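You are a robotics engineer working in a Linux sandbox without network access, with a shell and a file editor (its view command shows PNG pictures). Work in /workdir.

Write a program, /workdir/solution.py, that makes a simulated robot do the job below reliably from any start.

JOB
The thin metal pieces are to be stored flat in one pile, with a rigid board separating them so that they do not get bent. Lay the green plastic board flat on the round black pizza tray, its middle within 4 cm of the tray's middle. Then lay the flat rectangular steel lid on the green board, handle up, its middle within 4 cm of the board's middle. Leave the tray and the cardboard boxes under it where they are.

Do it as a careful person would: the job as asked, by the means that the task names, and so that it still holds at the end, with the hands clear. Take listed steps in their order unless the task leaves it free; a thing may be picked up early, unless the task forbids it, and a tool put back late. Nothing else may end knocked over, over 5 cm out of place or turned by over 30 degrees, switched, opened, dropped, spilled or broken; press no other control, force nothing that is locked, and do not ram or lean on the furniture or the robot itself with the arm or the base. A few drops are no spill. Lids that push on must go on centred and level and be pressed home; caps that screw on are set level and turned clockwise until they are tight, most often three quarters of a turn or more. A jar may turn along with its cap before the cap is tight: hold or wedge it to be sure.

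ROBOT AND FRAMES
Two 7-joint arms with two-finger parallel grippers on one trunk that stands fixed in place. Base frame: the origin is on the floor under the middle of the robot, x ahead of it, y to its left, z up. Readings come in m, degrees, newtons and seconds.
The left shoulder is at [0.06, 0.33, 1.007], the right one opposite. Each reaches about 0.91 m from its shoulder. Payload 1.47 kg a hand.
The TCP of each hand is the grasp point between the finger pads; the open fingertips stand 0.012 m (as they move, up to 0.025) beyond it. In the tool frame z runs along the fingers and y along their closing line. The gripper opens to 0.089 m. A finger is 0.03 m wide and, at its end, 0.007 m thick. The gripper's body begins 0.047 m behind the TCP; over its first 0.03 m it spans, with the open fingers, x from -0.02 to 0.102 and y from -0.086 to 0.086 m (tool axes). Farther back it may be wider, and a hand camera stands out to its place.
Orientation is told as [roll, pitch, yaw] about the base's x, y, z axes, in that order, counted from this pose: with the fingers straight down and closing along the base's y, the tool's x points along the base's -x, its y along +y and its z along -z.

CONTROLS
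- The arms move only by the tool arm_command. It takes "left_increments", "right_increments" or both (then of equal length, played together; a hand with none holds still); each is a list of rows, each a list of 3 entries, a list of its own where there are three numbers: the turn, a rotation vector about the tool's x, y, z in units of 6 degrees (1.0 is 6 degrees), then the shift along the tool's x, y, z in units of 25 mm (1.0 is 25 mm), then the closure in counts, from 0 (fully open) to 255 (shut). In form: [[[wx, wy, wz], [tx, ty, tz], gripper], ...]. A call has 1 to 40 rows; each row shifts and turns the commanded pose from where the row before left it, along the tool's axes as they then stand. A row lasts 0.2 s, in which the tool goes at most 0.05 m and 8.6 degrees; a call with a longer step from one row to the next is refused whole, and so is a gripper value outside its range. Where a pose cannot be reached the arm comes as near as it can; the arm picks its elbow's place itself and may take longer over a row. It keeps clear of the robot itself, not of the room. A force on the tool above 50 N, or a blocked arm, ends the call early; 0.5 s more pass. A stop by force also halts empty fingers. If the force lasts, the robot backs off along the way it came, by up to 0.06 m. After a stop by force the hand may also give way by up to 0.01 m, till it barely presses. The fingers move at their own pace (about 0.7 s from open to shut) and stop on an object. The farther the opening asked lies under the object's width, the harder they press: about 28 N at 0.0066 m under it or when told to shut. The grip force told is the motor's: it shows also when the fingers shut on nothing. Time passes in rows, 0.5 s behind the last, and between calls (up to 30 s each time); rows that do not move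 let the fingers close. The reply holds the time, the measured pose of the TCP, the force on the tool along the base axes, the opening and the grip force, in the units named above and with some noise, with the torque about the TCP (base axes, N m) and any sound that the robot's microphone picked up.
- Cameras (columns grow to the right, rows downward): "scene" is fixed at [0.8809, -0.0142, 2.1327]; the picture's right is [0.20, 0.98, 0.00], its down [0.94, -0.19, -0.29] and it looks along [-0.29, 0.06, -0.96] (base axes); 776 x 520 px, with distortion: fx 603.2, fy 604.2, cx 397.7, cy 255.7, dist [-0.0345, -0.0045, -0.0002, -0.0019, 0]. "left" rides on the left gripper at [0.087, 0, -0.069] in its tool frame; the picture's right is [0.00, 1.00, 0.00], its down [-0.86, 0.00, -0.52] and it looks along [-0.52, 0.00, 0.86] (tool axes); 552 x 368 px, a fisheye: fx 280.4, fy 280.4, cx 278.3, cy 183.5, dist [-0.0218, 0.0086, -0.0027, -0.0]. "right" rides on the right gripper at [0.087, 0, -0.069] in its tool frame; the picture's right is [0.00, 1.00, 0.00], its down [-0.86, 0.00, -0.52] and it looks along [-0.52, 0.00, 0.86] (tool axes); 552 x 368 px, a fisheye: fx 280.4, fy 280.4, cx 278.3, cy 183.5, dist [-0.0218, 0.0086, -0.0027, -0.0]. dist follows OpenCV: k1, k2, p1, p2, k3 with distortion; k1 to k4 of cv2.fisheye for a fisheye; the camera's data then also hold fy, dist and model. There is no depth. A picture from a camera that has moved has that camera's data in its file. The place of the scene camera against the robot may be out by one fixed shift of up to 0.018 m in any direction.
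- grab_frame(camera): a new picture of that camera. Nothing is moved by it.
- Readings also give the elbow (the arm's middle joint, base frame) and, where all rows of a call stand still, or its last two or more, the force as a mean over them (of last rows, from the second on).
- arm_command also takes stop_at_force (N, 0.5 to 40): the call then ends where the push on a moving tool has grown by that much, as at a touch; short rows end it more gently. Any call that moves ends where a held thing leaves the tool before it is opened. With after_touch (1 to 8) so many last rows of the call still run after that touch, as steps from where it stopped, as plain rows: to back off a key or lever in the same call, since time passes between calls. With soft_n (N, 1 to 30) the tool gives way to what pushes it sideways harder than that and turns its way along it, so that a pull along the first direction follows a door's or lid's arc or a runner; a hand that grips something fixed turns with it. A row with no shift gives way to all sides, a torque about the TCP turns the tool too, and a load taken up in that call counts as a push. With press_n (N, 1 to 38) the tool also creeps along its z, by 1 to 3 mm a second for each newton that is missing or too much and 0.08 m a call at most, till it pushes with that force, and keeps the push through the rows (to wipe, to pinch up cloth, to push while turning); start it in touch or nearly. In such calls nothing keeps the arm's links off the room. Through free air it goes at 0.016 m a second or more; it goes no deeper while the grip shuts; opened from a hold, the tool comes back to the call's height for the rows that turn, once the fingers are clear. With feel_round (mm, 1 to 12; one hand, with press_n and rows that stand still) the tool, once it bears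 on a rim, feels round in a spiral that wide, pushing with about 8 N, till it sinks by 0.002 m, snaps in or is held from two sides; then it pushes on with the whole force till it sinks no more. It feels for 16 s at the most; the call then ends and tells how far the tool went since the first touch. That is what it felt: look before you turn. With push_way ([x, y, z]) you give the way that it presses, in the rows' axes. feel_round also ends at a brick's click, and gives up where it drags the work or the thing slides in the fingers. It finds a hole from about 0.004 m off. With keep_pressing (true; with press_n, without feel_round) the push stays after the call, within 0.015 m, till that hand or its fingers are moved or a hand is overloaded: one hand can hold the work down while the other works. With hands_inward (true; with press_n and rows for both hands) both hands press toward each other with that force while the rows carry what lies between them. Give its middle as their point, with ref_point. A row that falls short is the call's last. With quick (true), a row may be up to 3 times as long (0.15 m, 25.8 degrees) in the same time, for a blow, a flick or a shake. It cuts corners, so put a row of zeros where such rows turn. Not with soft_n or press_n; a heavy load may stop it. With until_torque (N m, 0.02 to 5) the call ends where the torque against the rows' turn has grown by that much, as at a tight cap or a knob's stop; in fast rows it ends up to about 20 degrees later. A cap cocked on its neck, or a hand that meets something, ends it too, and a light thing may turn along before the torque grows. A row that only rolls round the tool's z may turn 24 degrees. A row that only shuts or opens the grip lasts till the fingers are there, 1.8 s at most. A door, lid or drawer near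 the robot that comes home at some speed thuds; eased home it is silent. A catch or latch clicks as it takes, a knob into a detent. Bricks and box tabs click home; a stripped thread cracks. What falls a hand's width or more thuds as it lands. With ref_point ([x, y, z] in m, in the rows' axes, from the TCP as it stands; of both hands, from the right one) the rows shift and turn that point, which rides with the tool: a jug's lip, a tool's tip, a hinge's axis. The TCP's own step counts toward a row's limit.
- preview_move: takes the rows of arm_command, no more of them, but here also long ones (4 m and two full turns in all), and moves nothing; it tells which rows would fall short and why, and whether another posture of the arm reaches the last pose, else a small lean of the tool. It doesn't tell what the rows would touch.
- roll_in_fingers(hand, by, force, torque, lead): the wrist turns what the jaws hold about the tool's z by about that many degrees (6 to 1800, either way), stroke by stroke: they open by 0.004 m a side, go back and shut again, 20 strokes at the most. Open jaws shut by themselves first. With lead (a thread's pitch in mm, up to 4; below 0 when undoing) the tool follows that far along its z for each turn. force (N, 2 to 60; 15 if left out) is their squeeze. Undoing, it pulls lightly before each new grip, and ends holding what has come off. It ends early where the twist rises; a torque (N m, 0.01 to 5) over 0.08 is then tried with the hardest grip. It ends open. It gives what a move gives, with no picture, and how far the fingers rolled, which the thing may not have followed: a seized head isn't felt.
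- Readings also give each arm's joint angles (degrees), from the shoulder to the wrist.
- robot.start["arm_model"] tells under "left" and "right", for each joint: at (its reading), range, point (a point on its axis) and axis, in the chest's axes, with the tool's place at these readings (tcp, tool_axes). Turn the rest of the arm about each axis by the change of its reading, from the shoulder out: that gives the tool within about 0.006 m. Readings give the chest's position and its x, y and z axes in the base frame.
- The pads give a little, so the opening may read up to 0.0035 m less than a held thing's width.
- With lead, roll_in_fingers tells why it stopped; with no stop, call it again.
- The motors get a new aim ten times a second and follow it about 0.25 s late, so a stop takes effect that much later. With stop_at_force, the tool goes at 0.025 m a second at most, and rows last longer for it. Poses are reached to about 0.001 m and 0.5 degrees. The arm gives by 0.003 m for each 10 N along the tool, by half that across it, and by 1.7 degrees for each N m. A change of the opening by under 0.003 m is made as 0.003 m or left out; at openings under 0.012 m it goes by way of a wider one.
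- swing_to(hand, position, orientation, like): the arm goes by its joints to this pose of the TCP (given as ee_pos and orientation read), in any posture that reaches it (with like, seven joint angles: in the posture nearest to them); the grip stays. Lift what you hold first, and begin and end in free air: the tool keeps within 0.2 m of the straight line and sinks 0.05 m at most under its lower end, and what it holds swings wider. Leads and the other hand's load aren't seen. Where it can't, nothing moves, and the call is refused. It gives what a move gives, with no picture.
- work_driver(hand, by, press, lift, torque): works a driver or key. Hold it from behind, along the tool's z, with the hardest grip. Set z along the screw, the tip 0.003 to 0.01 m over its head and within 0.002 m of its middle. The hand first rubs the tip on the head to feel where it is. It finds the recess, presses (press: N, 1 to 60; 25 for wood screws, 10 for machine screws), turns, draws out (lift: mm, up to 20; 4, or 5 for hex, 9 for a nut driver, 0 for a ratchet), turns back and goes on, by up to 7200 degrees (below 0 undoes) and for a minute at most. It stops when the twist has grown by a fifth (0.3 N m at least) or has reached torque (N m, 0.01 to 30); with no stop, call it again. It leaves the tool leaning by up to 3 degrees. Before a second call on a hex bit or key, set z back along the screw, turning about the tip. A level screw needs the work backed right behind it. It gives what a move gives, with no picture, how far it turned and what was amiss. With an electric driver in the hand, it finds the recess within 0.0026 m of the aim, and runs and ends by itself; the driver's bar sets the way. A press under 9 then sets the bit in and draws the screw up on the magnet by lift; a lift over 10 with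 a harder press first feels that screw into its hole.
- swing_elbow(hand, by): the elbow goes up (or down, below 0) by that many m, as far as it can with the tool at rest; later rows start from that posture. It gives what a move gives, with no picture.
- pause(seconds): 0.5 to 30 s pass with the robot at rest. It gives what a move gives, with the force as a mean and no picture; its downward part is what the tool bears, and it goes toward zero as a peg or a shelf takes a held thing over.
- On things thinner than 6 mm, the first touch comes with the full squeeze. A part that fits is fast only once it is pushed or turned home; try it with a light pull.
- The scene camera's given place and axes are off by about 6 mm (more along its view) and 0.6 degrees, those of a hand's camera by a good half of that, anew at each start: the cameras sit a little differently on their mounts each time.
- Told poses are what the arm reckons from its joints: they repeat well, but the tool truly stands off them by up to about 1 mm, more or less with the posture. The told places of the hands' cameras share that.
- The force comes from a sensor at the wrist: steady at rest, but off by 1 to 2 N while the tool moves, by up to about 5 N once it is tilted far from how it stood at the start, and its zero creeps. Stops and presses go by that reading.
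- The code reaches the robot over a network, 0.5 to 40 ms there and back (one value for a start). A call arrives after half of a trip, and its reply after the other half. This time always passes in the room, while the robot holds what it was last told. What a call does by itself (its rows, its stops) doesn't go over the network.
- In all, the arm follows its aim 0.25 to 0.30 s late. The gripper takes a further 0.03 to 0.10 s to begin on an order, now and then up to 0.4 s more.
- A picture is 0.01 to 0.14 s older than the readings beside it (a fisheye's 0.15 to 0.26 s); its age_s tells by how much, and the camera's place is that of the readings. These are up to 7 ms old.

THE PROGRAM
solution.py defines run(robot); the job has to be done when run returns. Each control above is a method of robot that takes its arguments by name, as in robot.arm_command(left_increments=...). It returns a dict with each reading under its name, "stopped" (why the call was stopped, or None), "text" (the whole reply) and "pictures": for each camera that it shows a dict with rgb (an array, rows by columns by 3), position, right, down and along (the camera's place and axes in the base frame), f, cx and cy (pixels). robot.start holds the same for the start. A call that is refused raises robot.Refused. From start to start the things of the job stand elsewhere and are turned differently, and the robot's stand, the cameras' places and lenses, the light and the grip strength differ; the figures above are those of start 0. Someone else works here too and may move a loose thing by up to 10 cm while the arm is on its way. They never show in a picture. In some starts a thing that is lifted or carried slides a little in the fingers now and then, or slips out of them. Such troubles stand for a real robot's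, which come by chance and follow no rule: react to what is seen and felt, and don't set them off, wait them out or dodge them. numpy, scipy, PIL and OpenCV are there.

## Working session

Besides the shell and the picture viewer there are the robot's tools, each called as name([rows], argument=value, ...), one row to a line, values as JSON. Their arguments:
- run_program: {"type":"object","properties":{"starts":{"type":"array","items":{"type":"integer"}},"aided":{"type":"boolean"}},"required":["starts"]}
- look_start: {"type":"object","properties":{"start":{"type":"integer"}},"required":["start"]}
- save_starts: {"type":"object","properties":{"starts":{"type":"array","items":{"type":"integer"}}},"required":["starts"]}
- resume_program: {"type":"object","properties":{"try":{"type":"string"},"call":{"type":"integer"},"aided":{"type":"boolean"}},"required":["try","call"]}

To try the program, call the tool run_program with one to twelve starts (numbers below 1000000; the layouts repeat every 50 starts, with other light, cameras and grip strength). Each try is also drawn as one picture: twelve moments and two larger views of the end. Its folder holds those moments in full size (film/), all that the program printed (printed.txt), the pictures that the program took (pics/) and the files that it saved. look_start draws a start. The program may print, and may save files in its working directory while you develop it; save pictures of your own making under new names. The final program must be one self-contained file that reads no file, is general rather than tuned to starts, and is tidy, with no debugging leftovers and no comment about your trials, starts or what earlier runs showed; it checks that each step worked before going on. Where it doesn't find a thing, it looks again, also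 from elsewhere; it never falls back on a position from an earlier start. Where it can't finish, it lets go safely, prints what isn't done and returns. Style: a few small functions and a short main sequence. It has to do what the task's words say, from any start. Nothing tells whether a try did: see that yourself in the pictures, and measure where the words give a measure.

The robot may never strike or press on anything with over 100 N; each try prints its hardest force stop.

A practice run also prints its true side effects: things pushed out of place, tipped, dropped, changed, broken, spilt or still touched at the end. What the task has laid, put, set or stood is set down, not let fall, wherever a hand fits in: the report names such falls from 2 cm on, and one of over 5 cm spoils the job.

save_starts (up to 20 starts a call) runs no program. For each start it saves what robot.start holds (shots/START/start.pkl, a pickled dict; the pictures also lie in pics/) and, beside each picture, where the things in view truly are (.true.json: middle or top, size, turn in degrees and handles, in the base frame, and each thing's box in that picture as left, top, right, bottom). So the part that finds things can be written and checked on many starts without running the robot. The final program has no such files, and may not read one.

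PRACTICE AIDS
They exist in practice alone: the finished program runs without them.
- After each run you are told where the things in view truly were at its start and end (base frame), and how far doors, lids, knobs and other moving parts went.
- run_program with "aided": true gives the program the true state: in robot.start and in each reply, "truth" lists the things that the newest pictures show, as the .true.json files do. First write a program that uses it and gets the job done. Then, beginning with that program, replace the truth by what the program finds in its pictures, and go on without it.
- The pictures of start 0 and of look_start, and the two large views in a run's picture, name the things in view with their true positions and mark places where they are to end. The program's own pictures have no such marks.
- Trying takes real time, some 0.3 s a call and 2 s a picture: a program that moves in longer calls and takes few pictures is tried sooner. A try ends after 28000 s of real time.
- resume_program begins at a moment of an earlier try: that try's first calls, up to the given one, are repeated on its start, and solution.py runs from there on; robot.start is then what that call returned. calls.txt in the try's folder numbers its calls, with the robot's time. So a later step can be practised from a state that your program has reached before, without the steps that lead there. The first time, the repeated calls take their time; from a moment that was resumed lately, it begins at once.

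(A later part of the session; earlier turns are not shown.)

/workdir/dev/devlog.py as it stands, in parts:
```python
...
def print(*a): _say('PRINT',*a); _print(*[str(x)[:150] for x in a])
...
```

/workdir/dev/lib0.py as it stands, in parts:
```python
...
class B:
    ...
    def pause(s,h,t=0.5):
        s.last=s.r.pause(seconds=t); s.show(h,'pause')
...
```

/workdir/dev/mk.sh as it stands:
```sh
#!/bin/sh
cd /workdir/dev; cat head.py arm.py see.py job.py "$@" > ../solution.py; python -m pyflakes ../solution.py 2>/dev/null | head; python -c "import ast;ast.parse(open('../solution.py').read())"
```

run_program(starts=[30,31,32,33,34,35,36,37,38,39])

```text
start 30: the program ran to its end; ended at 153 s after 92 calls; force stops 0; side effects: none; picture: runs/023_start30/film.png
truly, at the start (base frame, m): prep board middle [0.58, 0.297, 0.989], turned 91.0 degrees; pizza tray middle [0.62, -0.06, 0.969], turned 90.0 degrees; pan lid middle [0.534, -0.457, 0.898], turned 176.0 degrees; pizza box middle [0.62, -0.06, 0.94], turned 90.0 degrees; pizza box middle [0.62, -0.06, 0.9], turned 90.0 degrees
truly, at the end (base frame, m): prep board middle [0.623, -0.054, 0.986], turned 90.0 degrees; pizza tray middle [0.621, -0.06, 0.969], turned 90.0 degrees; pan lid middle [0.631, -0.046, 1.013], turned -179.0 degrees; pizza box middle [0.621, -0.06, 0.94], turned 90.0 degrees; pizza box middle [0.62, -0.06, 0.9], turned 90.0 degrees; small steel pan middle [0.588, 0.3, 0.93], turned 90.0 degrees; cup drawer middle [0.563, 0.02, 0.734], slid to 0.0 (shut 0.0, open 0.32); water urn tap lever middle [0.765, -0.37, 1.053], turned to 0.0 degrees (shut 0.0, open 60.0)
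truly, parts that move: cup drawer slides from 0 (shut) to 320 (open) mm: 0 at the start, 0 to 0 on the way, 0 at the end; label printer roll cover turns from 0 (shut) to 100 (open) degrees: 0 at the start, 0 to 0 on the way, 0 at the end; label scale tare button slides from 0 (shut) to 2 (open) mm: -0 at the start, -0 to -0 on the way, -0 at the end; ramekin drawer slides from 0 (shut) to 320 (open) mm: 0 at the start, 0 to 0 on the way, 0 at the end; label printer print button slides from 0 (shut) to 4 (open) mm: -0 at the start, -0 to -0 on the way, -0 at the end; water urn tap lever turns from 0 (shut) to 60 (open) degrees: 0 at the start, 0 to 0 on the way, 0 at the end; water urn heat dial turns from 180 (shut) to 0 (open) degrees: 180 at the start, 180 to 180 on the way, 180 at the end; garnish drawer slides from 0 (shut) to 320 (open) mm: 0 at the start, 0 to 0 on the way, 0 at the end
The board lies on the tray and the lid on the board.

start 31: the program ran to its end; ended at 306 s after 182 calls; force stops 0; side effects: none; picture: runs/023_start31/film.png
truly, at the start (base frame, m): prep board middle [0.631, 0.297, 0.989], turned 91.0 degrees; pizza tray middle [0.67, -0.06, 0.969], turned 90.0 degrees; pan lid middle [0.586, -0.419, 0.898], turned -11.0 degrees; pizza box middle [0.67, -0.06, 0.94], turned 90.0 degrees; pizza box middle [0.67, -0.06, 0.9], turned 90.0 degrees; label scale tare button middle [0.686, 0.69, 0.944], slid to -0.0 (shut 0.0, open 0.002)
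truly, at the end (base frame, m): prep board middle [0.674, -0.055, 0.986], turned 90.0 degrees; pizza tray middle [0.672, -0.06, 0.969], turned 90.0 degrees; pan lid middle [0.684, -0.056, 1.013], turned -1.0 degrees; pizza box middle [0.671, -0.06, 0.94], turned 90.0 degrees; pizza box middle [0.67, -0.06, 0.9], turned 90.0 degrees; cup drawer middle [0.613, 0.02, 0.734], slid to 0.0 (shut 0.0, open 0.32); small steel pan middle [0.638, 0.3, 0.93], turned 90.0 degrees
truly, parts that move: label scale tare button slides from 0 (shut) to 2 (open) mm: -0 at the start, -0 to -0 on the way, -0 at the end; label printer print button slides from 0 (shut) to 4 (open) mm: -0 at the start, -0 to -0 on the way, -0 at the end; cup drawer slides from 0 (shut) to 320 (open) mm: 0 at the start, 0 to 0 on the way, 0 at the end; label printer roll cover turns from 0 (shut) to 100 (open) degrees: 0 at the start, 0 to 0 on the way, 0 at the end; ramekin drawer slides from 0 (shut) to 320 (open) mm: 0 at the start, 0 to 0 on the way, 0 at the end; water urn tap lever turns from 0 (shut) to 60 (open) degrees: 0 at the start, 0 to 0 on the way, 0 at the end; water urn heat dial turns from 180 (shut) to 0 (open) degrees: 180 at the start, 180 to 180 on the way, 180 at the end; garnish drawer slides from 0 (shut) to 320 (open) mm: 0 at the start, 0 to 0 on the way, 0 at the end
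Trouble: nothing came up with the hand
Trouble: the fingers closed to 0.0000 m, not to 0.008 m
Trouble: the right hand did not get to [ 0.595 -0.44   1.061]: stopped in row 4 (right hand): the held thing left the tool; the commanded pose is now the measured one
Trouble: nothing came up with the hand
The board lies on the tray and the lid on the board.

start 32: the program ran to its end; ended at 151 s after 92 calls; force stops 0; side effects: none; picture: runs/023_start32/film.png
truly, at the start (base frame, m): prep board middle [0.581, 0.297, 0.989], turned 91.0 degrees; pizza tray middle [0.62, -0.06, 0.969], turned 90.0 degrees; pan lid middle [0.556, -0.46, 0.898], turned 127.0 degrees; pizza box middle [0.62, -0.06, 0.94], turned 90.0 degrees; label scale tare button middle [0.636, 0.69, 0.944], slid to -0.0 (shut 0.0, open 0.002); pizza box middle [0.62, -0.06, 0.9], turned 90.0 degrees
truly, at the end (base frame, m): prep board middle [0.619, -0.057, 0.986], turned 90.0 degrees; pizza tray middle [0.622, -0.06, 0.969], turned 90.0 degrees; pan lid middle [0.621, -0.056, 1.013], turned -179.0 degrees; pizza box middle [0.621, -0.06, 0.94], turned 90.0 degrees; pizza box middle [0.62, -0.06, 0.9], turned 90.0 degrees; cup drawer middle [0.563, 0.02, 0.734], slid to 0.0 (shut 0.0, open 0.32); water urn tap lever middle [0.765, -0.37, 1.053], turned to 0.0 degrees (shut 0.0, open 60.0); small steel pan middle [0.588, 0.3, 0.93], turned 90.0 degrees; water urn heat dial middle [0.812, -0.31, 0.931], turned to 180.0 degrees (shut 180.0, open 0.0)
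truly, parts that move: label scale tare button slides from 0 (shut) to 2 (open) mm: -0 at the start, -0 to -0 on the way, -0 at the end; label printer print button slides from 0 (shut) to 4 (open) mm: -0 at the start, -0 to -0 on the way, -0 at the end; cup drawer slides from 0 (shut) to 320 (open) mm: 0 at the start, 0 to 0 on the way, 0 at the end; label printer roll cover turns from 0 (shut) to 100 (open) degrees: 0 at the start, 0 to 0 on the way, 0 at the end; ramekin drawer slides from 0 (shut) to 320 (open) mm: 0 at the start, 0 to 0 on the way, 0 at the end; water urn tap lever turns from 0 (shut) to 60 (open) degrees: 0 at the start, 0 to 0 on the way, 0 at the end; water urn heat dial turns from 180 (shut) to 0 (open) degrees: 180 at the start, 180 to 180 on the way, 180 at the end; garnish drawer slides from 0 (shut) to 320 (open) mm: 0 at the start, 0 to 0 on the way, 0 at the end
The board lies on the tray and the lid on the board.

start 33: the program ran to its end; ended at 267 s after 157 calls; force stops 0; side effects: none; picture: runs/023_start33/film.png
truly, at the start (base frame, m): prep board middle [0.63, 0.247, 0.989], turned 91.0 degrees; pizza tray middle [0.67, -0.11, 0.969], turned 90.0 degrees; pan lid middle [0.6, -0.436, 0.898], turned -90.0 degrees
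truly, at the end (base frame, m): prep board middle [0.669, -0.106, 0.986], turned 90.0 degrees; pizza tray middle [0.672, -0.11, 0.969], turned 90.0 degrees; pan lid middle [0.673, -0.117, 1.013], turned -1.0 degrees; pizza box middle [0.671, -0.11, 0.94], turned 90.0 degrees; pizza box middle [0.67, -0.11, 0.9], turned 90.0 degrees; small steel pan middle [0.638, 0.25, 0.93], turned 90.0 degrees; cup drawer middle [0.613, -0.03, 0.734], slid to 0.0 (shut 0.0, open 0.32); water urn tap lever middle [0.815, -0.42, 1.053], turned to 0.0 degrees (shut 0.0, open 60.0)
truly, parts that move: cup drawer slides from 0 (shut) to 320 (open) mm: 0 at the start, 0 to 0 on the way, 0 at the end; label printer roll cover turns from 0 (shut) to 100 (open) degrees: 0 at the start, 0 to 0 on the way, 0 at the end; label scale tare button slides from 0 (shut) to 2 (open) mm: -0 at the start, -0 to -0 on the way, -0 at the end; ramekin drawer slides from 0 (shut) to 320 (open) mm: 0 at the start, 0 to 0 on the way, 0 at the end; label printer print button slides from 0 (shut) to 4 (open) mm: -0 at the start, -0 to -0 on the way, -0 at the end; water urn heat dial turns from 180 (shut) to 0 (open) degrees: 180 at the start, 180 to 180 on the way, 180 at the end; water urn tap lever turns from 0 (shut) to 60 (open) degrees: 0 at the start, 0 to 0 on the way, 0 at the end; garnish drawer slides from 0 (shut) to 320 (open) mm: 0 at the start, 0 to 0 on the way, 0 at the end
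Trouble: the fingers closed to 0.0000 m, not to 0.008 m
Trouble: the right hand did not get to [ 0.588 -0.436  1.059]: stopped in row 8 (right hand): the held thing left the tool; the commanded pose is now the measured one
Trouble: the right hand did not get to [ 0.588 -0.436  1.059]: stopped in row 8 (right hand): the held thing left the tool; the commanded pose is now the measured one
The board lies on the tray and the lid on the board.

start 34: the program ran to its end; ended at 153 s after 92 calls; force stops 0; side effects: none; picture: runs/023_start34/film.png
truly, at the start (base frame, m): prep board middle [0.63, 0.347, 0.989], turned 91.0 degrees; pizza tray middle [0.67, -0.01, 0.969], turned 90.0 degrees; pan lid middle [0.613, -0.356, 0.898], turned -109.0 degrees; pizza box middle [0.67, -0.01, 0.94], turned 90.0 degrees; pizza box middle [0.67, -0.01, 0.9], turned 90.0 degrees
truly, at the end (base frame, m): prep board middle [0.668, -0.007, 0.986], turned 90.0 degrees; pizza tray middle [0.672, -0.01, 0.969], turned 90.0 degrees; pan lid middle [0.671, -0.011, 1.013], turned -179.0 degrees; pizza box middle [0.671, -0.01, 0.94], turned 90.0 degrees; pizza box middle [0.67, -0.01, 0.9], turned 90.0 degrees; cup drawer middle [0.613, 0.07, 0.734], slid to 0.0 (shut 0.0, open 0.32); small steel pan middle [0.638, 0.35, 0.93], turned 90.0 degrees
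truly, parts that move: cup drawer slides from 0 (shut) to 320 (open) mm: 0 at the start, 0 to 0 on the way, 0 at the end; label printer roll cover turns from 0 (shut) to 100 (open) degrees: 0 at the start, 0 to 0 on the way, 0 at the end; label printer print button slides from 0 (shut) to 4 (open) mm: -0 at the start, -0 to -0 on the way, -0 at the end; water urn tap lever turns from 0 (shut) to 60 (open) degrees: 0 at the start, 0 to 0 on the way, 0 at the end; water urn heat dial turns from 180 (shut) to 0 (open) degrees: 180 at the start, 180 to 180 on the way, 180 at the end; garnish drawer slides from 0 (shut) to 320 (open) mm: 0 at the start, 0 to 0 on the way, 0 at the end
The board lies on the tray and the lid on the board.

start 35: the program ran to its end; ended at 149 s after 92 calls; force stops 0; side effects: none; picture: runs/023_start35/film.png
truly, at the start (base frame, m): prep board middle [0.581, 0.297, 0.989], turned 91.0 degrees; pizza tray middle [0.62, -0.06, 0.969], turned 90.0 degrees; pan lid middle [0.563, -0.471, 0.898], turned -86.0 degrees; pizza box middle [0.62, -0.06, 0.94], turned 90.0 degrees; pizza box middle [0.62, -0.06, 0.9], turned 90.0 degrees
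truly, at the end (base frame, m): prep board middle [0.623, -0.058, 0.986], turned 90.0 degrees; pizza tray middle [0.622, -0.06, 0.969], turned 90.0 degrees; pan lid middle [0.631, -0.066, 1.013], turned 0.0 degrees; pizza box middle [0.621, -0.06, 0.94], turned 90.0 degrees; pizza box middle [0.62, -0.06, 0.9], turned 90.0 degrees; small steel pan middle [0.588, 0.3, 0.93], turned 90.0 degrees; cup drawer middle [0.563, 0.02, 0.734], slid to 0.0 (shut 0.0, open 0.32); water urn tap lever middle [0.765, -0.37, 1.053], turned to 0.0 degrees (shut 0.0, open 60.0); water urn heat dial middle [0.812, -0.31, 0.931], turned to 180.0 degrees (shut 180.0, open 0.0)
truly, parts that move: cup drawer slides from 0 (shut) to 320 (open) mm: 0 at the start, 0 to 0 on the way, 0 at the end; label printer roll cover turns from 0 (shut) to 100 (open) degrees: 0 at the start, 0 to 0 on the way, 0 at the end; label scale tare button slides from 0 (shut) to 2 (open) mm: -0 at the start, -0 to -0 on the way, -0 at the end; ramekin drawer slides from 0 (shut) to 320 (open) mm: 0 at the start, 0 to 0 on the way, 0 at the end; label printer print button slides from 0 (shut) to 4 (open) mm: -0 at the start, -0 to -0 on the way, -0 at the end; water urn tap lever turns from 0 (shut) to 60 (open) degrees: 0 at the start, 0 to 0 on the way, 0 at the end; water urn heat dial turns from 180 (shut) to 0 (open) degrees: 180 at the start, 180 to 180 on the way, 180 at the end; garnish drawer slides from 0 (shut) to 320 (open) mm: 0 at the start, 0 to 0 on the way, 0 at the end
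The board lies on the tray and the lid on the board.

start 36: the program ran to its end; ended at 225 s after 138 calls; force stops 0; side effects: none; picture: runs/023_start36/film.png
truly, at the start (base frame, m): prep board middle [0.631, 0.297, 0.989], turned 91.0 degrees; pizza tray middle [0.67, -0.06, 0.969], turned 90.0 degrees; pan lid middle [0.552, -0.473, 0.898], turned -179.0 degrees; pizza box middle [0.67, -0.06, 0.94], turned 90.0 degrees; label scale tare button middle [0.686, 0.69, 0.944], slid to -0.0 (shut 0.0, open 0.002); pizza box middle [0.67, -0.06, 0.9], turned 90.0 degrees
truly, at the end (base frame, m): prep board middle [0.679, -0.058, 0.986], turned 90.0 degrees; pizza tray middle [0.672, -0.06, 0.969], turned 90.0 degrees; pan lid middle [0.693, -0.068, 1.013], turned -179.0 degrees; pizza box middle [0.671, -0.06, 0.94], turned 90.0 degrees; pizza box middle [0.67, -0.06, 0.9], turned 90.0 degrees; small steel pan middle [0.638, 0.3, 0.93], turned 90.0 degrees; cup drawer middle [0.613, 0.02, 0.734], slid to 0.0 (shut 0.0, open 0.32); water urn tap lever middle [0.815, -0.37, 1.053], turned to 0.0 degrees (shut 0.0, open 60.0)
truly, parts that move: label scale tare button slides from 0 (shut) to 2 (open) mm: -0 at the start, -0 to -0 on the way, -0 at the end; label printer print button slides from 0 (shut) to 4 (open) mm: -0 at the start, -0 to -0 on the way, -0 at the end; cup drawer slides from 0 (shut) to 320 (open) mm: 0 at the start, 0 to 0 on the way, 0 at the end; label printer roll cover turns from 0 (shut) to 100 (open) degrees: 0 at the start, 0 to 0 on the way, 0 at the end; ramekin drawer slides from 0 (shut) to 320 (open) mm: 0 at the start, 0 to 0 on the way, 0 at the end; water urn tap lever turns from 0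 (shut) to 60 (open) degrees: 0 at the start, 0 to 0 on the way, 0 at the end; water urn heat dial turns from 180 (shut) to 0 (open) degrees: 180 at the start, 180 to 180 on the way, 180 at the end; garnish drawer slides from 0 (shut) to 320 (open) mm: 0 at the start, 0 to 0 on the way, 0 at the end
Trouble: the right hand did not get to [ 0.553 -0.437  1.06 ]: stopped in row 5 (right hand): the held thing left the tool; the commanded pose is now the measured one
Trouble: the right hand did not get to [ 0.565 -0.437  1.06 ]: stopped in row 6 (right hand): the held thing left the tool; the commanded pose is now the measured one
The board lies on the tray and the lid on the board.

start 37: the program ran to its end; ended at 157 s after 92 calls; force stops 0; side effects: none; picture: runs/023_start37/film.png
truly, at the start (base frame, m): prep board middle [0.63, 0.297, 0.989], turned 91.0 degrees; pizza tray middle [0.67, -0.06, 0.969], turned 90.0 degrees; pan lid middle [0.596, -0.51, 0.898], turned 87.0 degrees; pizza box middle [0.67, -0.06, 0.94], turned 90.0 degrees; pizza box middle [0.67, -0.06, 0.9], turned 90.0 degrees; small steel pan middle [0.638, 0.3, 0.93], turned 90.0 degrees
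truly, at the end (base frame, m): prep board middle [0.67, -0.058, 0.986], turned 90.0 degrees; pizza tray middle [0.671, -0.06, 0.969], turned 90.0 degrees; pan lid middle [0.677, -0.061, 1.013], turned -180.0 degrees; pizza box middle [0.671, -0.06, 0.94], turned 90.0 degrees; pizza box middle [0.67, -0.06, 0.9], turned 90.0 degrees; small steel pan middle [0.638, 0.3, 0.93], turned 90.0 degrees; cup drawer middle [0.613, 0.02, 0.734], slid to 0.0 (shut 0.0, open 0.32); water urn tap lever middle [0.815, -0.37, 1.053], turned to 0.0 degrees (shut 0.0, open 60.0)
truly, parts that move: label printer print button slides from 0 (shut) to 4 (open) mm: -0 at the start, -0 to -0 on the way, -0 at the end; cup drawer slides from 0 (shut) to 320 (open) mm: 0 at the start, 0 to 0 on the way, 0 at the end; label printer roll cover turns from 0 (shut) to 100 (open) degrees: 0 at the start, 0 to 0 on the way, 0 at the end; label scale tare button slides from 0 (shut) to 2 (open) mm: -0 at the start, -0 to -0 on the way, -0 at the end; ramekin drawer slides from 0 (shut) to 320 (open) mm: 0 at the start, 0 to 0 on the way, 0 at the end; water urn tap lever turns from 0 (shut) to 60 (open) degrees: 0 at the start, 0 to 0 on the way, 0 at the end; water urn heat dial turns from 180 (shut) to 0 (open) degrees: 180 at the start, 180 to 180 on the way, 180 at the end; garnish drawer slides from 0 (shut) to 320 (open) mm: 0 at the start, 0 to 0 on the way, 0 at the end
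The board lies on the tray and the lid on the board.

start 38: the program ran to its end; ended at 150 s after 92 calls; force stops 0; side effects: none; picture: runs/023_start38/film.png
truly, at the start (base frame, m): prep board middle [0.581, 0.297, 0.989], turned 91.0 degrees; pizza tray middle [0.62, -0.06, 0.969], turned 90.0 degrees; pan lid middle [0.55, -0.434, 0.898], turned 87.0 degrees; label scale tare button middle [0.636, 0.69, 0.944], slid to -0.0 (shut 0.0, open 0.002); pizza box middle [0.62, -0.06, 0.94], turned 90.0 degrees; pizza box middle [0.62, -0.06, 0.9], turned 90.0 degrees
truly, at the end (base frame, m): prep board middle [0.617, -0.057, 0.986], turned 90.0 degrees; pizza tray middle [0.622, -0.06, 0.969], turned 90.0 degrees; pan lid middle [0.617, -0.058, 1.013], turned 180.0 degrees; pizza box middle [0.621, -0.06, 0.94], turned 90.0 degrees; pizza box middle [0.62, -0.06, 0.9], turned 90.0 degrees; small steel pan middle [0.588, 0.3, 0.93], turned 90.0 degrees; cup drawer middle [0.563, 0.02, 0.734], slid to 0.0 (shut 0.0, open 0.32); water urn tap lever middle [0.765, -0.37, 1.053], turned to 0.0 degrees (shut 0.0, open 60.0); water urn heat dial middle [0.812, -0.31, 0.931], turned to 180.0 degrees (shut 180.0, open 0.0)
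truly, parts that move: label scale tare button slides from 0 (shut) to 2 (open) mm: -0 at the start, -0 to -0 on the way, -0 at the end; label printer print button slides from 0 (shut) to 4 (open) mm: -0 at the start, -0 to -0 on the way, -0 at the end; cup drawer slides from 0 (shut) to 320 (open) mm: 0 at the start, 0 to 0 on the way, 0 at the end; label printer roll cover turns from 0 (shut) to 100 (open) degrees: 0 at the start, 0 to 0 on the way, 0 at the end; ramekin drawer slides from 0 (shut) to 320 (open) mm: 0 at the start, 0 to 0 on the way, 0 at the end; water urn tap lever turns from 0 (shut) to 60 (open) degrees: 0 at the start, 0 to 0 on the way, 0 at the end; water urn heat dial turns from 180 (shut) to 0 (open) degrees: 180 at the start, 180 to 180 on the way, 180 at the end; garnish drawer slides from 0 (shut) to 320 (open) mm: 0 at the start, 0 to 0 on the way, 0 at the end
The board lies on the tray and the lid on the board.

start 39: the program ran to its end; ended at 161 s after 92 calls; force stops 0; side effects: none; picture: runs/023_start39/film.png
truly, at the start (base frame, m): prep board middle [0.63, 0.247, 0.989], turned 91.0 degrees; pizza tray middle [0.67, -0.11, 0.969], turned 90.0 degrees; pan lid middle [0.665, -0.481, 0.898], turned 170.0 degrees; label scale tare button middle [0.686, 0.64, 0.944], slid to -0.0 (shut 0.0, open 0.002); pizza box middle [0.67, -0.11, 0.94], turned 90.0 degrees; pizza box middle [0.67, -0.11, 0.9], turned 90.0 degrees
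truly, at the end (base frame, m): prep board middle [0.675, -0.107, 0.986], turned 90.0 degrees; pizza tray middle [0.672, -0.11, 0.969], turned 90.0 degrees; pan lid middle [0.682, -0.103, 1.013], turned -179.0 degrees; pizza box middle [0.671, -0.11, 0.94], turned 90.0 degrees; pizza box middle [0.67, -0.11, 0.9], turned 90.0 degrees; small steel pan middle [0.638, 0.25, 0.93], turned 90.0 degrees; cup drawer middle [0.613, -0.03, 0.734], slid to 0.0 (shut 0.0, open 0.32)
truly, parts that move: label scale tare button slides from 0 (shut) to 2 (open) mm: -0 at the start, -0 to -0 on the way, -0 at the end; label printer print button slides from 0 (shut) to 4 (open) mm: -0 at the start, -0 to -0 on the way, -0 at the end; cup drawer slides from 0 (shut) to 320 (open) mm: 0 at the start, 0 to 0 on the way, 0 at the end; label printer roll cover turns from 0 (shut) to 100 (open) degrees: 0 at the start, 0 to 0 on the way, 0 at the end; ramekin drawer slides from 0 (shut) to 320 (open) mm: 0 at the start, 0 to 0 on the way, 0 at the end; water urn heat dial turns from 180 (shut) to 0 (open) degrees: 180 at the start, 180 to 180 on the way, 180 at the end; water urn tap lever turns from 0 (shut) to 60 (open) degrees: 0 at the start, 0 to 0 on the way, 0 at the end; garnish drawer slides from 0 (shut) to 320 (open) mm: 0 at the start, 0 to 0 on the way, 0 at the end
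The board lies on the tray and the lid on the board.
```

View /workdir/runs/023_start33/film.png

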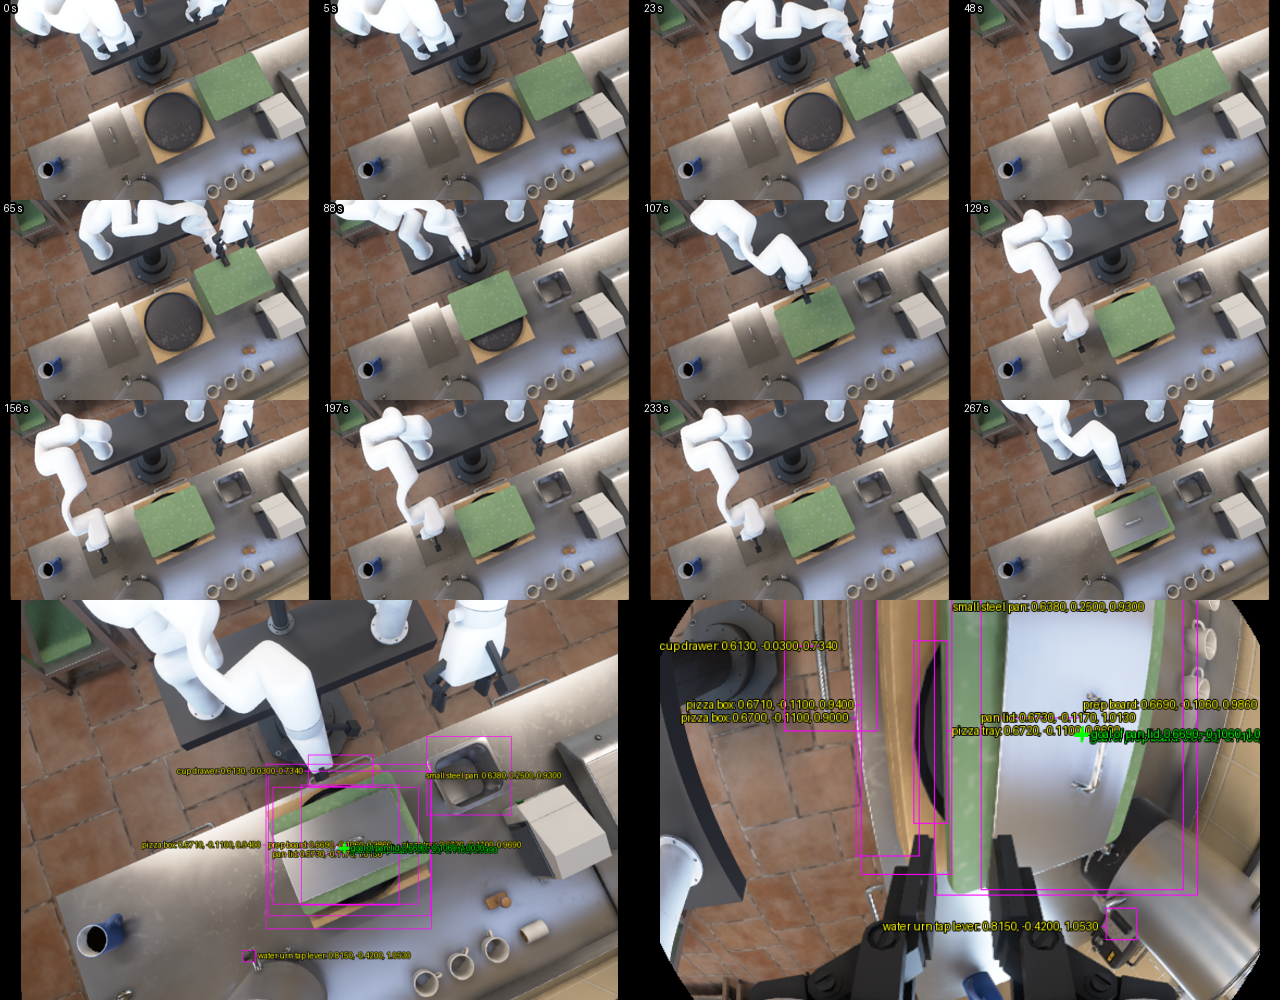

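```bash
cd /workdir; sed -n 60,160p runs/023_start33/calls.txt | cut -c1-200; ls runs/023_start33/pics | head -80
```

```text
60 106.0 s arm_command
61 106.0 s grab_frame
62 106.3 s grab_frame
63 107.2 s arm_command
64 108.8 s swing_to
65 108.9 s grab_frame
66 112.5 s swing_to
67 113.7 s arm_command
68 113.7 s preview_move
69 116.3 s arm_command
70 116.4 s grab_frame
71 121.6 s arm_command
72 126.0 s arm_command
73 126.8 s arm_command
74 128.0 s arm_command
75 129.0 s arm_command
76 131.7 s arm_command
77 132.8 s pause
78 134.0 s arm_command
79 135.2 s pause
80 139.4 s arm_command
81 139.4 s grab_frame
82 141.3 s arm_command
83 143.5 s swing_to
84 143.6 s grab_frame
85 148.0 s swing_to
86 149.1 s arm_command
87 149.2 s preview_move
88 151.1 s arm_command
89 151.2 s grab_frame
90 155.9 s arm_command
91 160.5 s arm_command
92 161.2 s arm_command
93 162.2 s arm_command
94 163.2 s arm_command
95 165.3 s arm_command
96 166.5 s pause
97 167.7 s arm_command
98 169.1 s arm_command
99 170.2 s pause
100 172.6 s arm_command
101 174.5 s arm_command
102 175.6 s pause
103 178.8 s arm_command
104 178.9 s grab_frame
105 180.4 s arm_command
106 181.9 s swing_to
107 182.0 s grab_frame
108 185.4 s swing_to
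109 186.6 s arm_command
110 186.7 s preview_move
111 188.4 s arm_command
112 188.5 s grab_frame
113 193.1 s arm_command
114 197.5 s arm_command
115 198.3 s arm_command
116 199.2 s arm_command
117 200.2 s arm_command
118 202.6 s arm_command
119 203.7 s pause
120 205.1 s arm_command
121 206.5 s arm_command
122 207.6 s pause
123 208.4 s arm_command
124 210.4 s arm_command
125 211.5 s pause
126 214.5 s arm_command
127 214.6 s grab_frame
128 216.1 s arm_command
129 217.5 s swing_to
130 217.5 s grab_frame
131 221.2 s swing_to
132 222.4 s arm_command
133 222.4 s preview_move
134 224.2 s arm_command
135 224.2 s grab_frame
136 228.6 s arm_command
137 233.0 s arm_command
138 233.8 s arm_command
139 234.9 s arm_command
140 235.9 s arm_command
141 238.4 s arm_command
142 239.5 s pause
143 240.7 s arm_command
144 242.2 s arm_command
145 243.4 s pause
146 244.2 s arm_command
147 246.9 s arm_command
148 253.5 s arm_command
149 255.5 s arm_command
150 259.4 s arm_command
151 260.5 s pause
152 261.5 s arm_command
153 262.6 s pause
154 266.6 s arm_command
155 266.6 s grab_frame
156 266.9 s grab_frame
157 267.2 s grab_frame
000_left.json
000_left.png
000_right.json
000_right.png
000_scene.json
000_scene.png
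001_scene.json
001_scene.png
002_scene.json
002_scene.png
004_left.json
004_left.png
005_left.json
005_left.png
006_scene.json
006_scene.png
007_left.json
007_left.png
008_left.json
008_left.png
012_left.json
012_left.png
016_left.json
016_left.png
033_left.json
033_left.png
034_left.json
034_left.png
037_left.json
037_left.png
042_left.json
042_left.png
051_left.json
051_left.png
052_left.json
052_left.png
055_left.json
055_left.png
064_left.json
064_left.png
065_left.json
065_left.png
069_left.json
069_left.png
076_left.json
076_left.png
077_left.json
077_left.png
081_right.json
081_right.png
087_right.json
087_right.png
101_left.json
101_left.png
104_right.json
104_right.png
110_right.json
110_right.png
128_left.json
128_left.png
131_right.json
131_right.png
137_right.json
137_right.png
154_left.json
154_left.png
157_right.json
157_right.png
163_right.json
163_right.png
186_left.json
186_left.png
187_left.json
187_left.png
188_left.json
188_left.png
```

```bash
cd /workdir/dev; ./mk.sh devlog.py; wc -l ../solution.py
```

```text
684 ../solution.py
```

run_program(starts=[31,33,36], aided=true)

```text
start 31: the program ran to its end; ended at 158 s after 92 calls; force stops 0; side effects: none; picture: runs/024_start31/film.png
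truly, at the start (base frame, m): prep board middle [0.631, 0.297, 0.989], turned 91.0 degrees; pizza tray middle [0.67, -0.06, 0.969], turned 90.0 degrees; pan lid middle [0.586, -0.419, 0.898], turned -11.0 degrees; pizza box middle [0.67, -0.06, 0.94], turned 90.0 degrees; pizza box middle [0.67, -0.06, 0.9], turned 90.0 degrees; label scale tare button middle [0.686, 0.69, 0.944], slid to -0.0 (shut 0.0, open 0.002)
truly, at the end (base frame, m): prep board middle [0.674, -0.058, 0.986], turned 90.0 degrees; pizza tray middle [0.672, -0.06, 0.969], turned 90.0 degrees; pan lid middle [0.681, -0.054, 1.013], turned -1.0 degrees; pizza box middle [0.671, -0.06, 0.94], turned 90.0 degrees; pizza box middle [0.67, -0.06, 0.9], turned 90.0 degrees; cup drawer middle [0.613, 0.02, 0.734], slid to 0.0 (shut 0.0, open 0.32); small steel pan middle [0.638, 0.3, 0.93], turned 90.0 degrees
truly, parts that move: label scale tare button slides from 0 (shut) to 2 (open) mm: -0 at the start, -0 to -0 on the way, -0 at the end; label printer print button slides from 0 (shut) to 4 (open) mm: -0 at the start, -0 to -0 on the way, -0 at the end; cup drawer slides from 0 (shut) to 320 (open) mm: 0 at the start, 0 to 0 on the way, 0 at the end; label printer roll cover turns from 0 (shut) to 100 (open) degrees: 0 at the start, 0 to 0 on the way, 0 at the end; ramekin drawer slides from 0 (shut) to 320 (open) mm: 0 at the start, 0 to 0 on the way, 0 at the end; water urn tap lever turns from 0 (shut) to 60 (open) degrees: 0 at the start, 0 to 0 on the way, 0 at the end; water urn heat dial turns from 180 (shut) to 0 (open) degrees: 180 at the start, 180 to 180 on the way, 180 at the end; garnish drawer slides from 0 (shut) to 320 (open) mm: 0 at the start, 0 to 0 on the way, 0 at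 the end
The board lies on the tray and the lid on the board.

start 33: the program ran to its end; ended at 158 s after 92 calls; force stops 0; side effects: none; picture: runs/024_start33/film.png
truly, at the start (base frame, m): prep board middle [0.63, 0.247, 0.989], turned 91.0 degrees; pizza tray middle [0.67, -0.11, 0.969], turned 90.0 degrees; pan lid middle [0.6, -0.436, 0.898], turned -90.0 degrees
truly, at the end (base frame, m): prep board middle [0.67, -0.107, 0.986], turned 90.0 degrees; pizza tray middle [0.672, -0.11, 0.969], turned 90.0 degrees; pan lid middle [0.673, -0.113, 1.013], turned -1.0 degrees; pizza box middle [0.671, -0.11, 0.94], turned 90.0 degrees; pizza box middle [0.67, -0.11, 0.9], turned 90.0 degrees; small steel pan middle [0.638, 0.25, 0.93], turned 90.0 degrees; cup drawer middle [0.613, -0.03, 0.734], slid to 0.0 (shut 0.0, open 0.32); water urn tap lever middle [0.815, -0.42, 1.053], turned to 0.0 degrees (shut 0.0, open 60.0)
truly, parts that move: cup drawer slides from 0 (shut) to 320 (open) mm: 0 at the start, 0 to 0 on the way, 0 at the end; label printer roll cover turns from 0 (shut) to 100 (open) degrees: 0 at the start, 0 to 0 on the way, 0 at the end; label scale tare button slides from 0 (shut) to 2 (open) mm: -0 at the start, -0 to -0 on the way, -0 at the end; ramekin drawer slides from 0 (shut) to 320 (open) mm: 0 at the start, 0 to 0 on the way, 0 at the end; label printer print button slides from 0 (shut) to 4 (open) mm: -0 at the start, -0 to -0 on the way, -0 at the end; water urn heat dial turns from 180 (shut) to 0 (open) degrees: 180 at the start, 180 to 180 on the way, 180 at the end; water urn tap lever turns from 0 (shut) to 60 (open) degrees: 0 at the start, 0 to 0 on the way, 0 at the end; garnish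 drawer slides from 0 (shut) to 320 (open) mm: 0 at the start, 0 to 0 on the way, 0 at the end
The board lies on the tray and the lid on the board.

start 36: the program ran to its end; ended at 154 s after 92 calls; force stops 0; side effects: none; picture: runs/024_start36/film.png
truly, at the start (base frame, m): prep board middle [0.631, 0.297, 0.989], turned 91.0 degrees; pizza tray middle [0.67, -0.06, 0.969], turned 90.0 degrees; pan lid middle [0.552, -0.473, 0.898], turned -179.0 degrees; pizza box middle [0.67, -0.06, 0.94], turned 90.0 degrees; label scale tare button middle [0.686, 0.69, 0.944], slid to -0.0 (shut 0.0, open 0.002); pizza box middle [0.67, -0.06, 0.9], turned 90.0 degrees
truly, at the end (base frame, m): prep board middle [0.678, -0.058, 0.986], turned 90.0 degrees; pizza tray middle [0.672, -0.06, 0.969], turned 90.0 degrees; pan lid middle [0.687, -0.069, 1.013], turned -180.0 degrees; pizza box middle [0.671, -0.06, 0.94], turned 90.0 degrees; pizza box middle [0.67, -0.06, 0.9], turned 90.0 degrees; small steel pan middle [0.638, 0.3, 0.93], turned 90.0 degrees; cup drawer middle [0.613, 0.02, 0.734], slid to 0.0 (shut 0.0, open 0.32); water urn tap lever middle [0.815, -0.37, 1.053], turned to 0.0 degrees (shut 0.0, open 60.0)
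truly, parts that move: label scale tare button slides from 0 (shut) to 2 (open) mm: -0 at the start, -0 to -0 on the way, -0 at the end; label printer print button slides from 0 (shut) to 4 (open) mm: -0 at the start, -0 to -0 on the way, -0 at the end; cup drawer slides from 0 (shut) to 320 (open) mm: 0 at the start, 0 to 0 on the way, 0 at the end; label printer roll cover turns from 0 (shut) to 100 (open) degrees: 0 at the start, 0 to 0 on the way, 0 at the end; ramekin drawer slides from 0 (shut) to 320 (open) mm: 0 at the start, 0 to 0 on the way, 0 at the end; water urn tap lever turns from 0 (shut) to 60 (open) degrees: 0 at the start, 0 to 0 on the way, 0 at the end; water urn heat dial turns from 180 (shut) to 0 (open) degrees: 180 at the start, 180 to 180 on the way, 180 at the end; garnish drawer slides from 0 (shut) to 320 (open) mm: 0 at the start, 0 to 0 on the way, 0 at the end
The board lies on the tray and the lid on the board.
```

```bash
cd /workdir; for d in runs/0{12,13,14,15,16,17,18,19,20,21,22,23,24}_*; do n=$(grep -c "Trouble" $d/printed.txt); s=$(grep -c "left the tool\|nothing came up" $d/printed.txt); echo -n "$(basename $d):$n/$s "; done; echo; grep -h "Trouble" runs/0{16,17,18,19,20,21,22,23}_*/printed.txt | sed 's/\[.*\]//; s/row [0-9]*/row/' | cut -c1-110 | sort | uniq -c | sort -rn
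```

```text
012_start53:0/0 012_start64:0/0 013_start50:0/0 013_start51:0/0 013_start52:0/1 013_start53:0/0 013_start54:0/0 013_start55:0/1 013_start56:0/2 013_start57:0/0 013_start60:0/0 013_start67:0/0 013_start69:0/0 013_start78:0/0 014_start58:0/0 014_start59:0/0 014_start61:0/0 014_start62:0/1 014_start63:0/0 014_start65:0/0 015_start56:0/0 015_start60:0/0 016_start50:0/0 017_start50:0/0 018_start51:0/0 018_start53:0/0 018_start54:0/0 018_start56:0/0 018_start60:0/0 018_start62:0/1 018_start63:0/0 018_start73:0/1 018_start75:0/0 018_start78:0/0 019_start106:0/0 019_start55:0/0 019_start56:0/0 019_start62:0/0 019_start63:0/0 019_start73:0/0 020_start69:1/0 020_start78:1/0 021_start60:1/0 021_start61:2/0 021_start78:0/0 022_start102:1/0 022_start61:1/0 022_start64:0/0 022_start66:0/0 022_start68:0/0 022_start70:1/0 022_start71:0/0 022_start72:0/0 022_start74:0/0 022_start76:0/0 022_start77:0/0 022_start79:1/0 023_start30:0/0 023_start31:4/3 023_start32:0/0 023_start33:3/2 023_start34:0/0 023_start35:0/0 023_start36:2/2 023_start37:0/0 023_start38:0/0 023_start39:0/0 024_start31:0/0 024_start33:0/0 024_start36:0/0 
      6 Trouble: the fingers closed to 0.0000 m, not to 0.008 m
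      5 Trouble: the right hand did not get to : stopped in row (right hand): the held thing left the tool; the comman
      2 Trouble: nothing came up with the hand
      2 Trouble: dev far
      1 Trouble: the right hand did not get to : stopped in row (right hand): the force on the tool changed by as much
      1 Trouble: the fingers closed to 0.0133 m, not to 0.008 m
      1 Trouble: the board does not lie where it was set down
```

```bash
cd /workdir; grep -B3 -A1 "left the tool\|held thing left" runs/0{16,17,18,19,20,21,22}_*/log.txt | grep -v PRINT | sed 's/ q \[.*\] / /; s/ M \[[^]]*\]//' | cut -c1-190 | head -90
```

```text
runs/018_start62/log.txt-   arm_c 123.6 r [0.5599, -0.4176, 0.931] F [-0.9, -0.2, -2.1] gap 0.0076 20.4  
runs/018_start62/log.txt-   pause 124.7 r [0.5599, -0.4175, 0.9307] F [-1.0, -0.2, -2.1] gap 0.0076 20.8  
runs/018_start62/log.txt-   arm_c 125.7 r [0.5604, -0.4396, 0.931] F [-0.3, 0.4, -1.9] gap 0.0076 21.2  
runs/018_start62/log.txt:   arm_c 127.5 r [0.5602, -0.4396, 1.0061] F [0.0, 0.0, -0.1] gap 0.0 17.5 stopped in row 7 (right hand): the held thing left the tool; the commanded pose is now the
runs/018_start62/log.txt-   pause 128.6 r [0.5602, -0.4397, 1.0061] F [-0.1, -0.2, 0.2] gap 0.0 17.0  
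--
runs/018_start73/log.txt-   pause 121.4 r [0.5785, -0.4433, 0.9302] F [0.1, 0.2, -1.8] gap 0.0077 28.4  
runs/018_start73/log.txt-   arm_c 122.8 r [0.543, -0.4323, 0.932] F [0.6, -0.3, 0.9] gap 0.008 28.4  
runs/018_start73/log.txt-   arm_c 125.5 r [0.5423, -0.433, 1.0589] F [0.0, 0.2, -2.3] gap 0.008 28.2  
runs/018_start73/log.txt:   arm_c 132.4 r [0.5425, -0.0639, 1.0615] F [-0.1, 0.3, 0.1] gap 0.0 22.5 stopped in row 32 (right hand): the held thing left the tool; the commanded pose is now th
runs/018_start73/log.txt-   pause 133.5 r [0.5424, -0.0639, 1.0614] F [-0.1, 0.2, 0.1] gap 0.0 22.4  grep: runs/016_*/log.txt: No such file or directory
grep: runs/017_*/log.txt: No such file or directory
```

```bash
cd /workdir; awk '{printf "%s:%s:%s ", $1,$2,substr($4,1,3)}' runs/023_start31/calls.txt; echo; echo; awk '{printf "%s:%s:%s ", $1,$2,substr($4,1,3)}' runs/024_start31/calls.txt
```

```text
1:0.1:gra 2:0.2:gra 3:3.9:swi 4:3.9:gra 5:4.0:gra 6:4.2:gra 7:4.4:gra 8:4.6:gra 9:9.2:swi 10:10.1:arm 11:10.2:gra 12:12.0:arm 13:17.8:arm 14:17.9:gra 15:22.6:arm 16:23.8:arm 17:24.9:pau 18:26.3:arm 19:27.6:arm 20:28.8:pau 21:30.3:arm 22:32.6:arm 23:33.8:pau 24:34.7:arm 25:35.9:pau 26:39.6:arm 27:39.7:gra 28:40.0:gra 29:42.2:swi 30:44.2:arm 31:44.2:gra 32:46.2:arm 33:52.6:arm 34:52.6:gra 35:57.1:arm 36:58.3:arm 37:59.5:pau 38:60.6:arm 39:63.6:arm 40:64.8:pau 41:64.8:gra 42:64.9:gra 43:72.5:arm 44:72.5:gra 45:73.5:arm 46:79.2:arm 47:80.3:pau 48:82.5:arm 49:83.6:pau 50:87.4:arm 51:87.4:gra 52:87.7:gra 53:91.0:swi 54:92.3:arm 55:92.4:gra 56:94.4:arm 57:99.8:arm 58:100.7:arm 59:101.8:pau 60:104.4:arm 61:104.4:gra 62:104.7:gra 63:105.6:arm 64:107.6:swi 65:107.7:gra 66:112.6:swi 67:113.8:arm 68:113.8:pre 69:115.4:arm 70:115.4:gra 71:119.9:arm 72:124.5:arm 73:125.3:arm 74:126.2:arm 75:127.2:arm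 76:129.1:arm 77:130.3:pau 78:131.2:arm 79:132.6:arm 80:133.7:pau 81:134.9:pau 82:136.0:arm 83:137.2:pau 84:138.1:arm 85:141.7:arm 86:141.7:gra 87:143.3:arm 88:146.0:swi 89:146.0:gra 90:151.1:swi 91:152.2:arm 92:152.3:pre 93:153.8:arm 94:153.9:gra 95:158.5:arm 96:163.1:arm 97:163.8:arm 98:165.0:arm 99:166.0:arm 100:167.7:arm 101:168.9:pau 102:170.1:arm 103:171.2:pau 104:174.9:arm 105:175.0:gra 106:176.5:arm 107:179.2:swi 108:179.2:gra 109:184.2:swi 110:185.4:arm 111:185.4:pre 112:187.2:arm 113:187.2:gra 114:191.6:arm 115:196.0:arm 116:196.8:arm 117:197.7:arm 118:198.7:arm 119:201.1:arm 120:202.2:pau 121:203.4:arm 122:204.8:arm 123:205.9:pau 124:207.5:arm 125:208.7:arm 126:209.8:pau 127:213.0:arm 128:213.0:gra 129:214.5:arm 130:217.2:swi 131:217.3:gra 132:221.5:swi 133:222.7:arm 134:222.7:pre 135:224.3:arm 136:224.3:gra 137:228.7:arm 138:233.2:arm 139:234.0:arm 140:235.4:arm 141:236.4:arm 142:238.5:arm 143:239.7:pau 144:240.6:arm 145:242.0:arm 146:243.2:pau 147:244.3:pau 148:245.5:arm 149:246.6:pau 150:247.6:arm 151:251.4:arm 152:251.4:gra 153:252.9:arm 154:255.7:swi 155:255.7:gra 156:260.4:swi 157:261.5:arm 158:261.6:pre 159:263.1:arm 160:263.2:gra 161:267.7:arm 162:272.1:arm 163:272.8:arm 164:274.0:arm 165:275.0:arm 166:277.0:arm 167:278.2:pau 168:279.1:arm 169:280.5:arm 170:281.6:pau 171:282.6:arm 172:285.5:arm 173:292.7:arm 174:294.9:arm 175:298.5:arm 176:299.6:pau 177:301.0:arm 178:302.1:pau 179:305.9:arm 180:305.9:gra 181:306.2:gra 182:306.5:gra 

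1:0.1:gra 2:0.3:gra 3:3.8:swi 4:3.8:gra 5:3.9:gra 6:4.1:gra 7:4.2:gra 8:4.5:gra 9:9.0:swi 10:10.0:arm 11:10.0:gra 12:11.8:arm 13:17.8:arm 14:17.8:gra 15:22.3:arm 16:23.5:arm 17:24.6:pau 18:26.0:arm 19:27.4:arm 20:28.5:pau 21:30.0:arm 22:32.3:arm 23:33.4:pau 24:34.8:arm 25:36.0:pau 26:39.7:arm 27:39.8:gra 28:40.1:gra 29:42.3:swi 30:44.3:arm 31:44.3:gra 32:46.1:arm 33:52.4:arm 34:52.4:gra 35:57.0:arm 36:58.2:arm 37:59.3:pau 38:60.5:arm 39:64.1:arm 40:65.2:pau 41:65.2:gra 42:65.3:gra 43:72.1:arm 44:72.1:gra 45:73.1:arm 46:78.9:arm 47:80.0:pau 48:82.2:arm 49:83.3:pau 50:87.1:arm 51:87.1:gra 52:87.3:gra 53:90.6:swi 54:91.7:arm 55:91.8:gra 56:93.7:arm 57:99.1:arm 58:99.9:arm 59:101.0:pau 60:103.8:arm 61:103.8:gra 62:104.0:gra 63:104.9:arm 64:106.9:swi 65:107.0:gra 66:111.4:swi 67:112.6:arm 68:112.6:pre 69:114.2:arm 70:114.2:gra 71:118.6:arm 72:123.0:arm 73:123.7:arm 74:124.7:arm 75:125.7:arm 76:128.2:arm 77:129.3:pau 78:130.5:arm 79:131.9:arm 80:133.0:pau 81:134.0:arm 82:136.8:arm 83:143.9:arm 84:146.1:arm 85:150.4:arm 86:151.6:pau 87:152.5:arm 88:153.7:pau 89:157.6:arm 90:157.6:gra 91:157.9:gra 92:158.1:gra 
```

View /workdir/runs/023_start31/film.png

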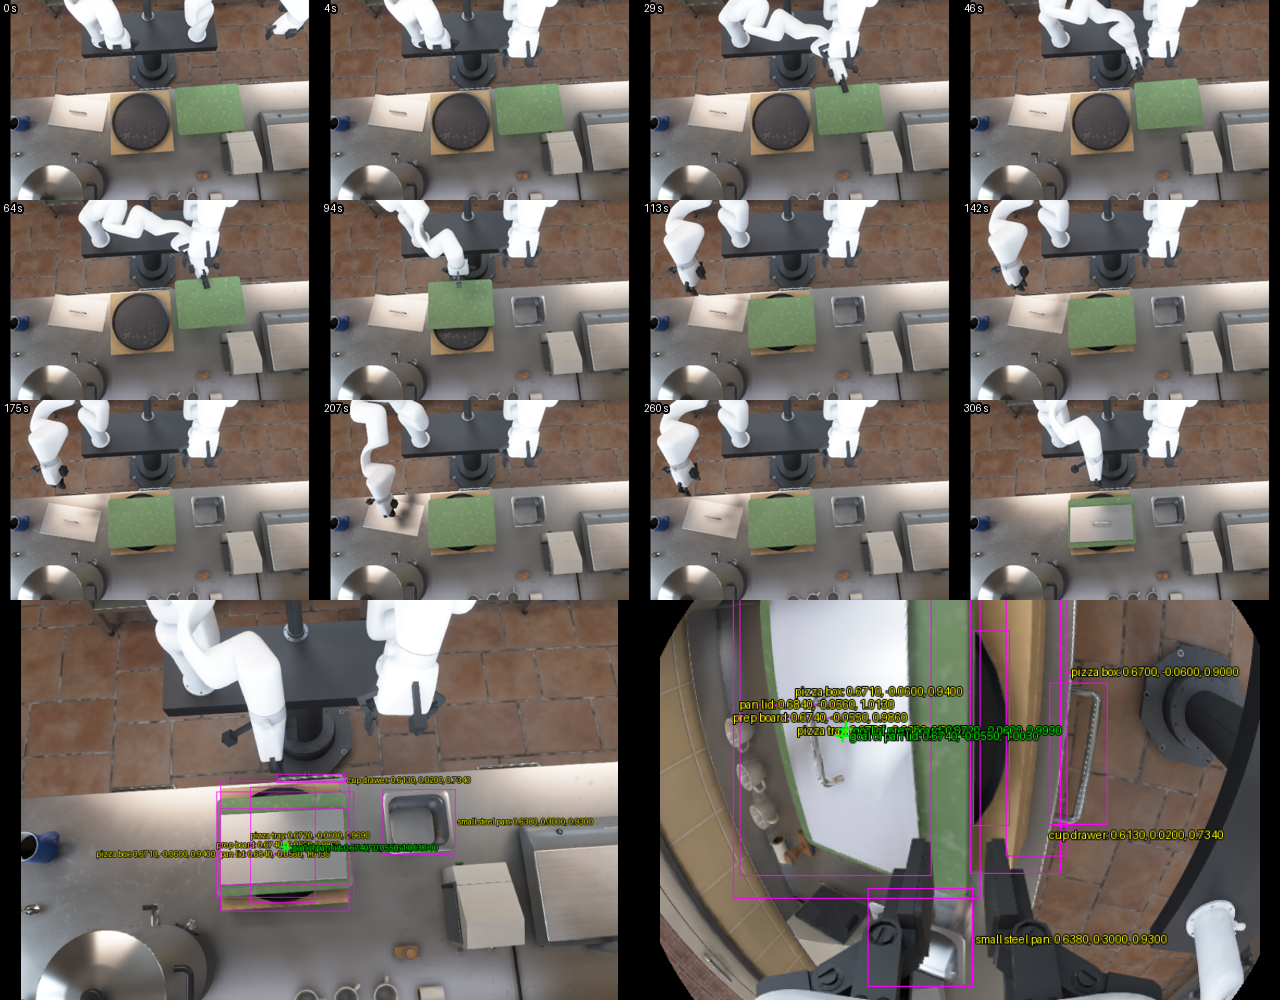

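```bash
cd /workdir; cat > solution.py <<'E'
def show(tag, r):
    print(tag, r['t'], r['right_ee_pos'], r['right_orientation'], 'F', r['right_force'], 'M', r['right_moment'], r['right_finger_gap'], r['right_finger_force'])
def truth(robot):
    for c in ('right', 'scene'):
        r = robot.grab_frame(camera=c)
    print([(t['name'], t['centre'], t['yaw'], t['tilt']) for t in r.get('truth', []) if 'lid' in t['name']])
def run(robot):
    show('start', robot.start)
    truth(robot)
    show('pause', robot.pause(seconds=0.6))
E
```

```text
(no output)
```

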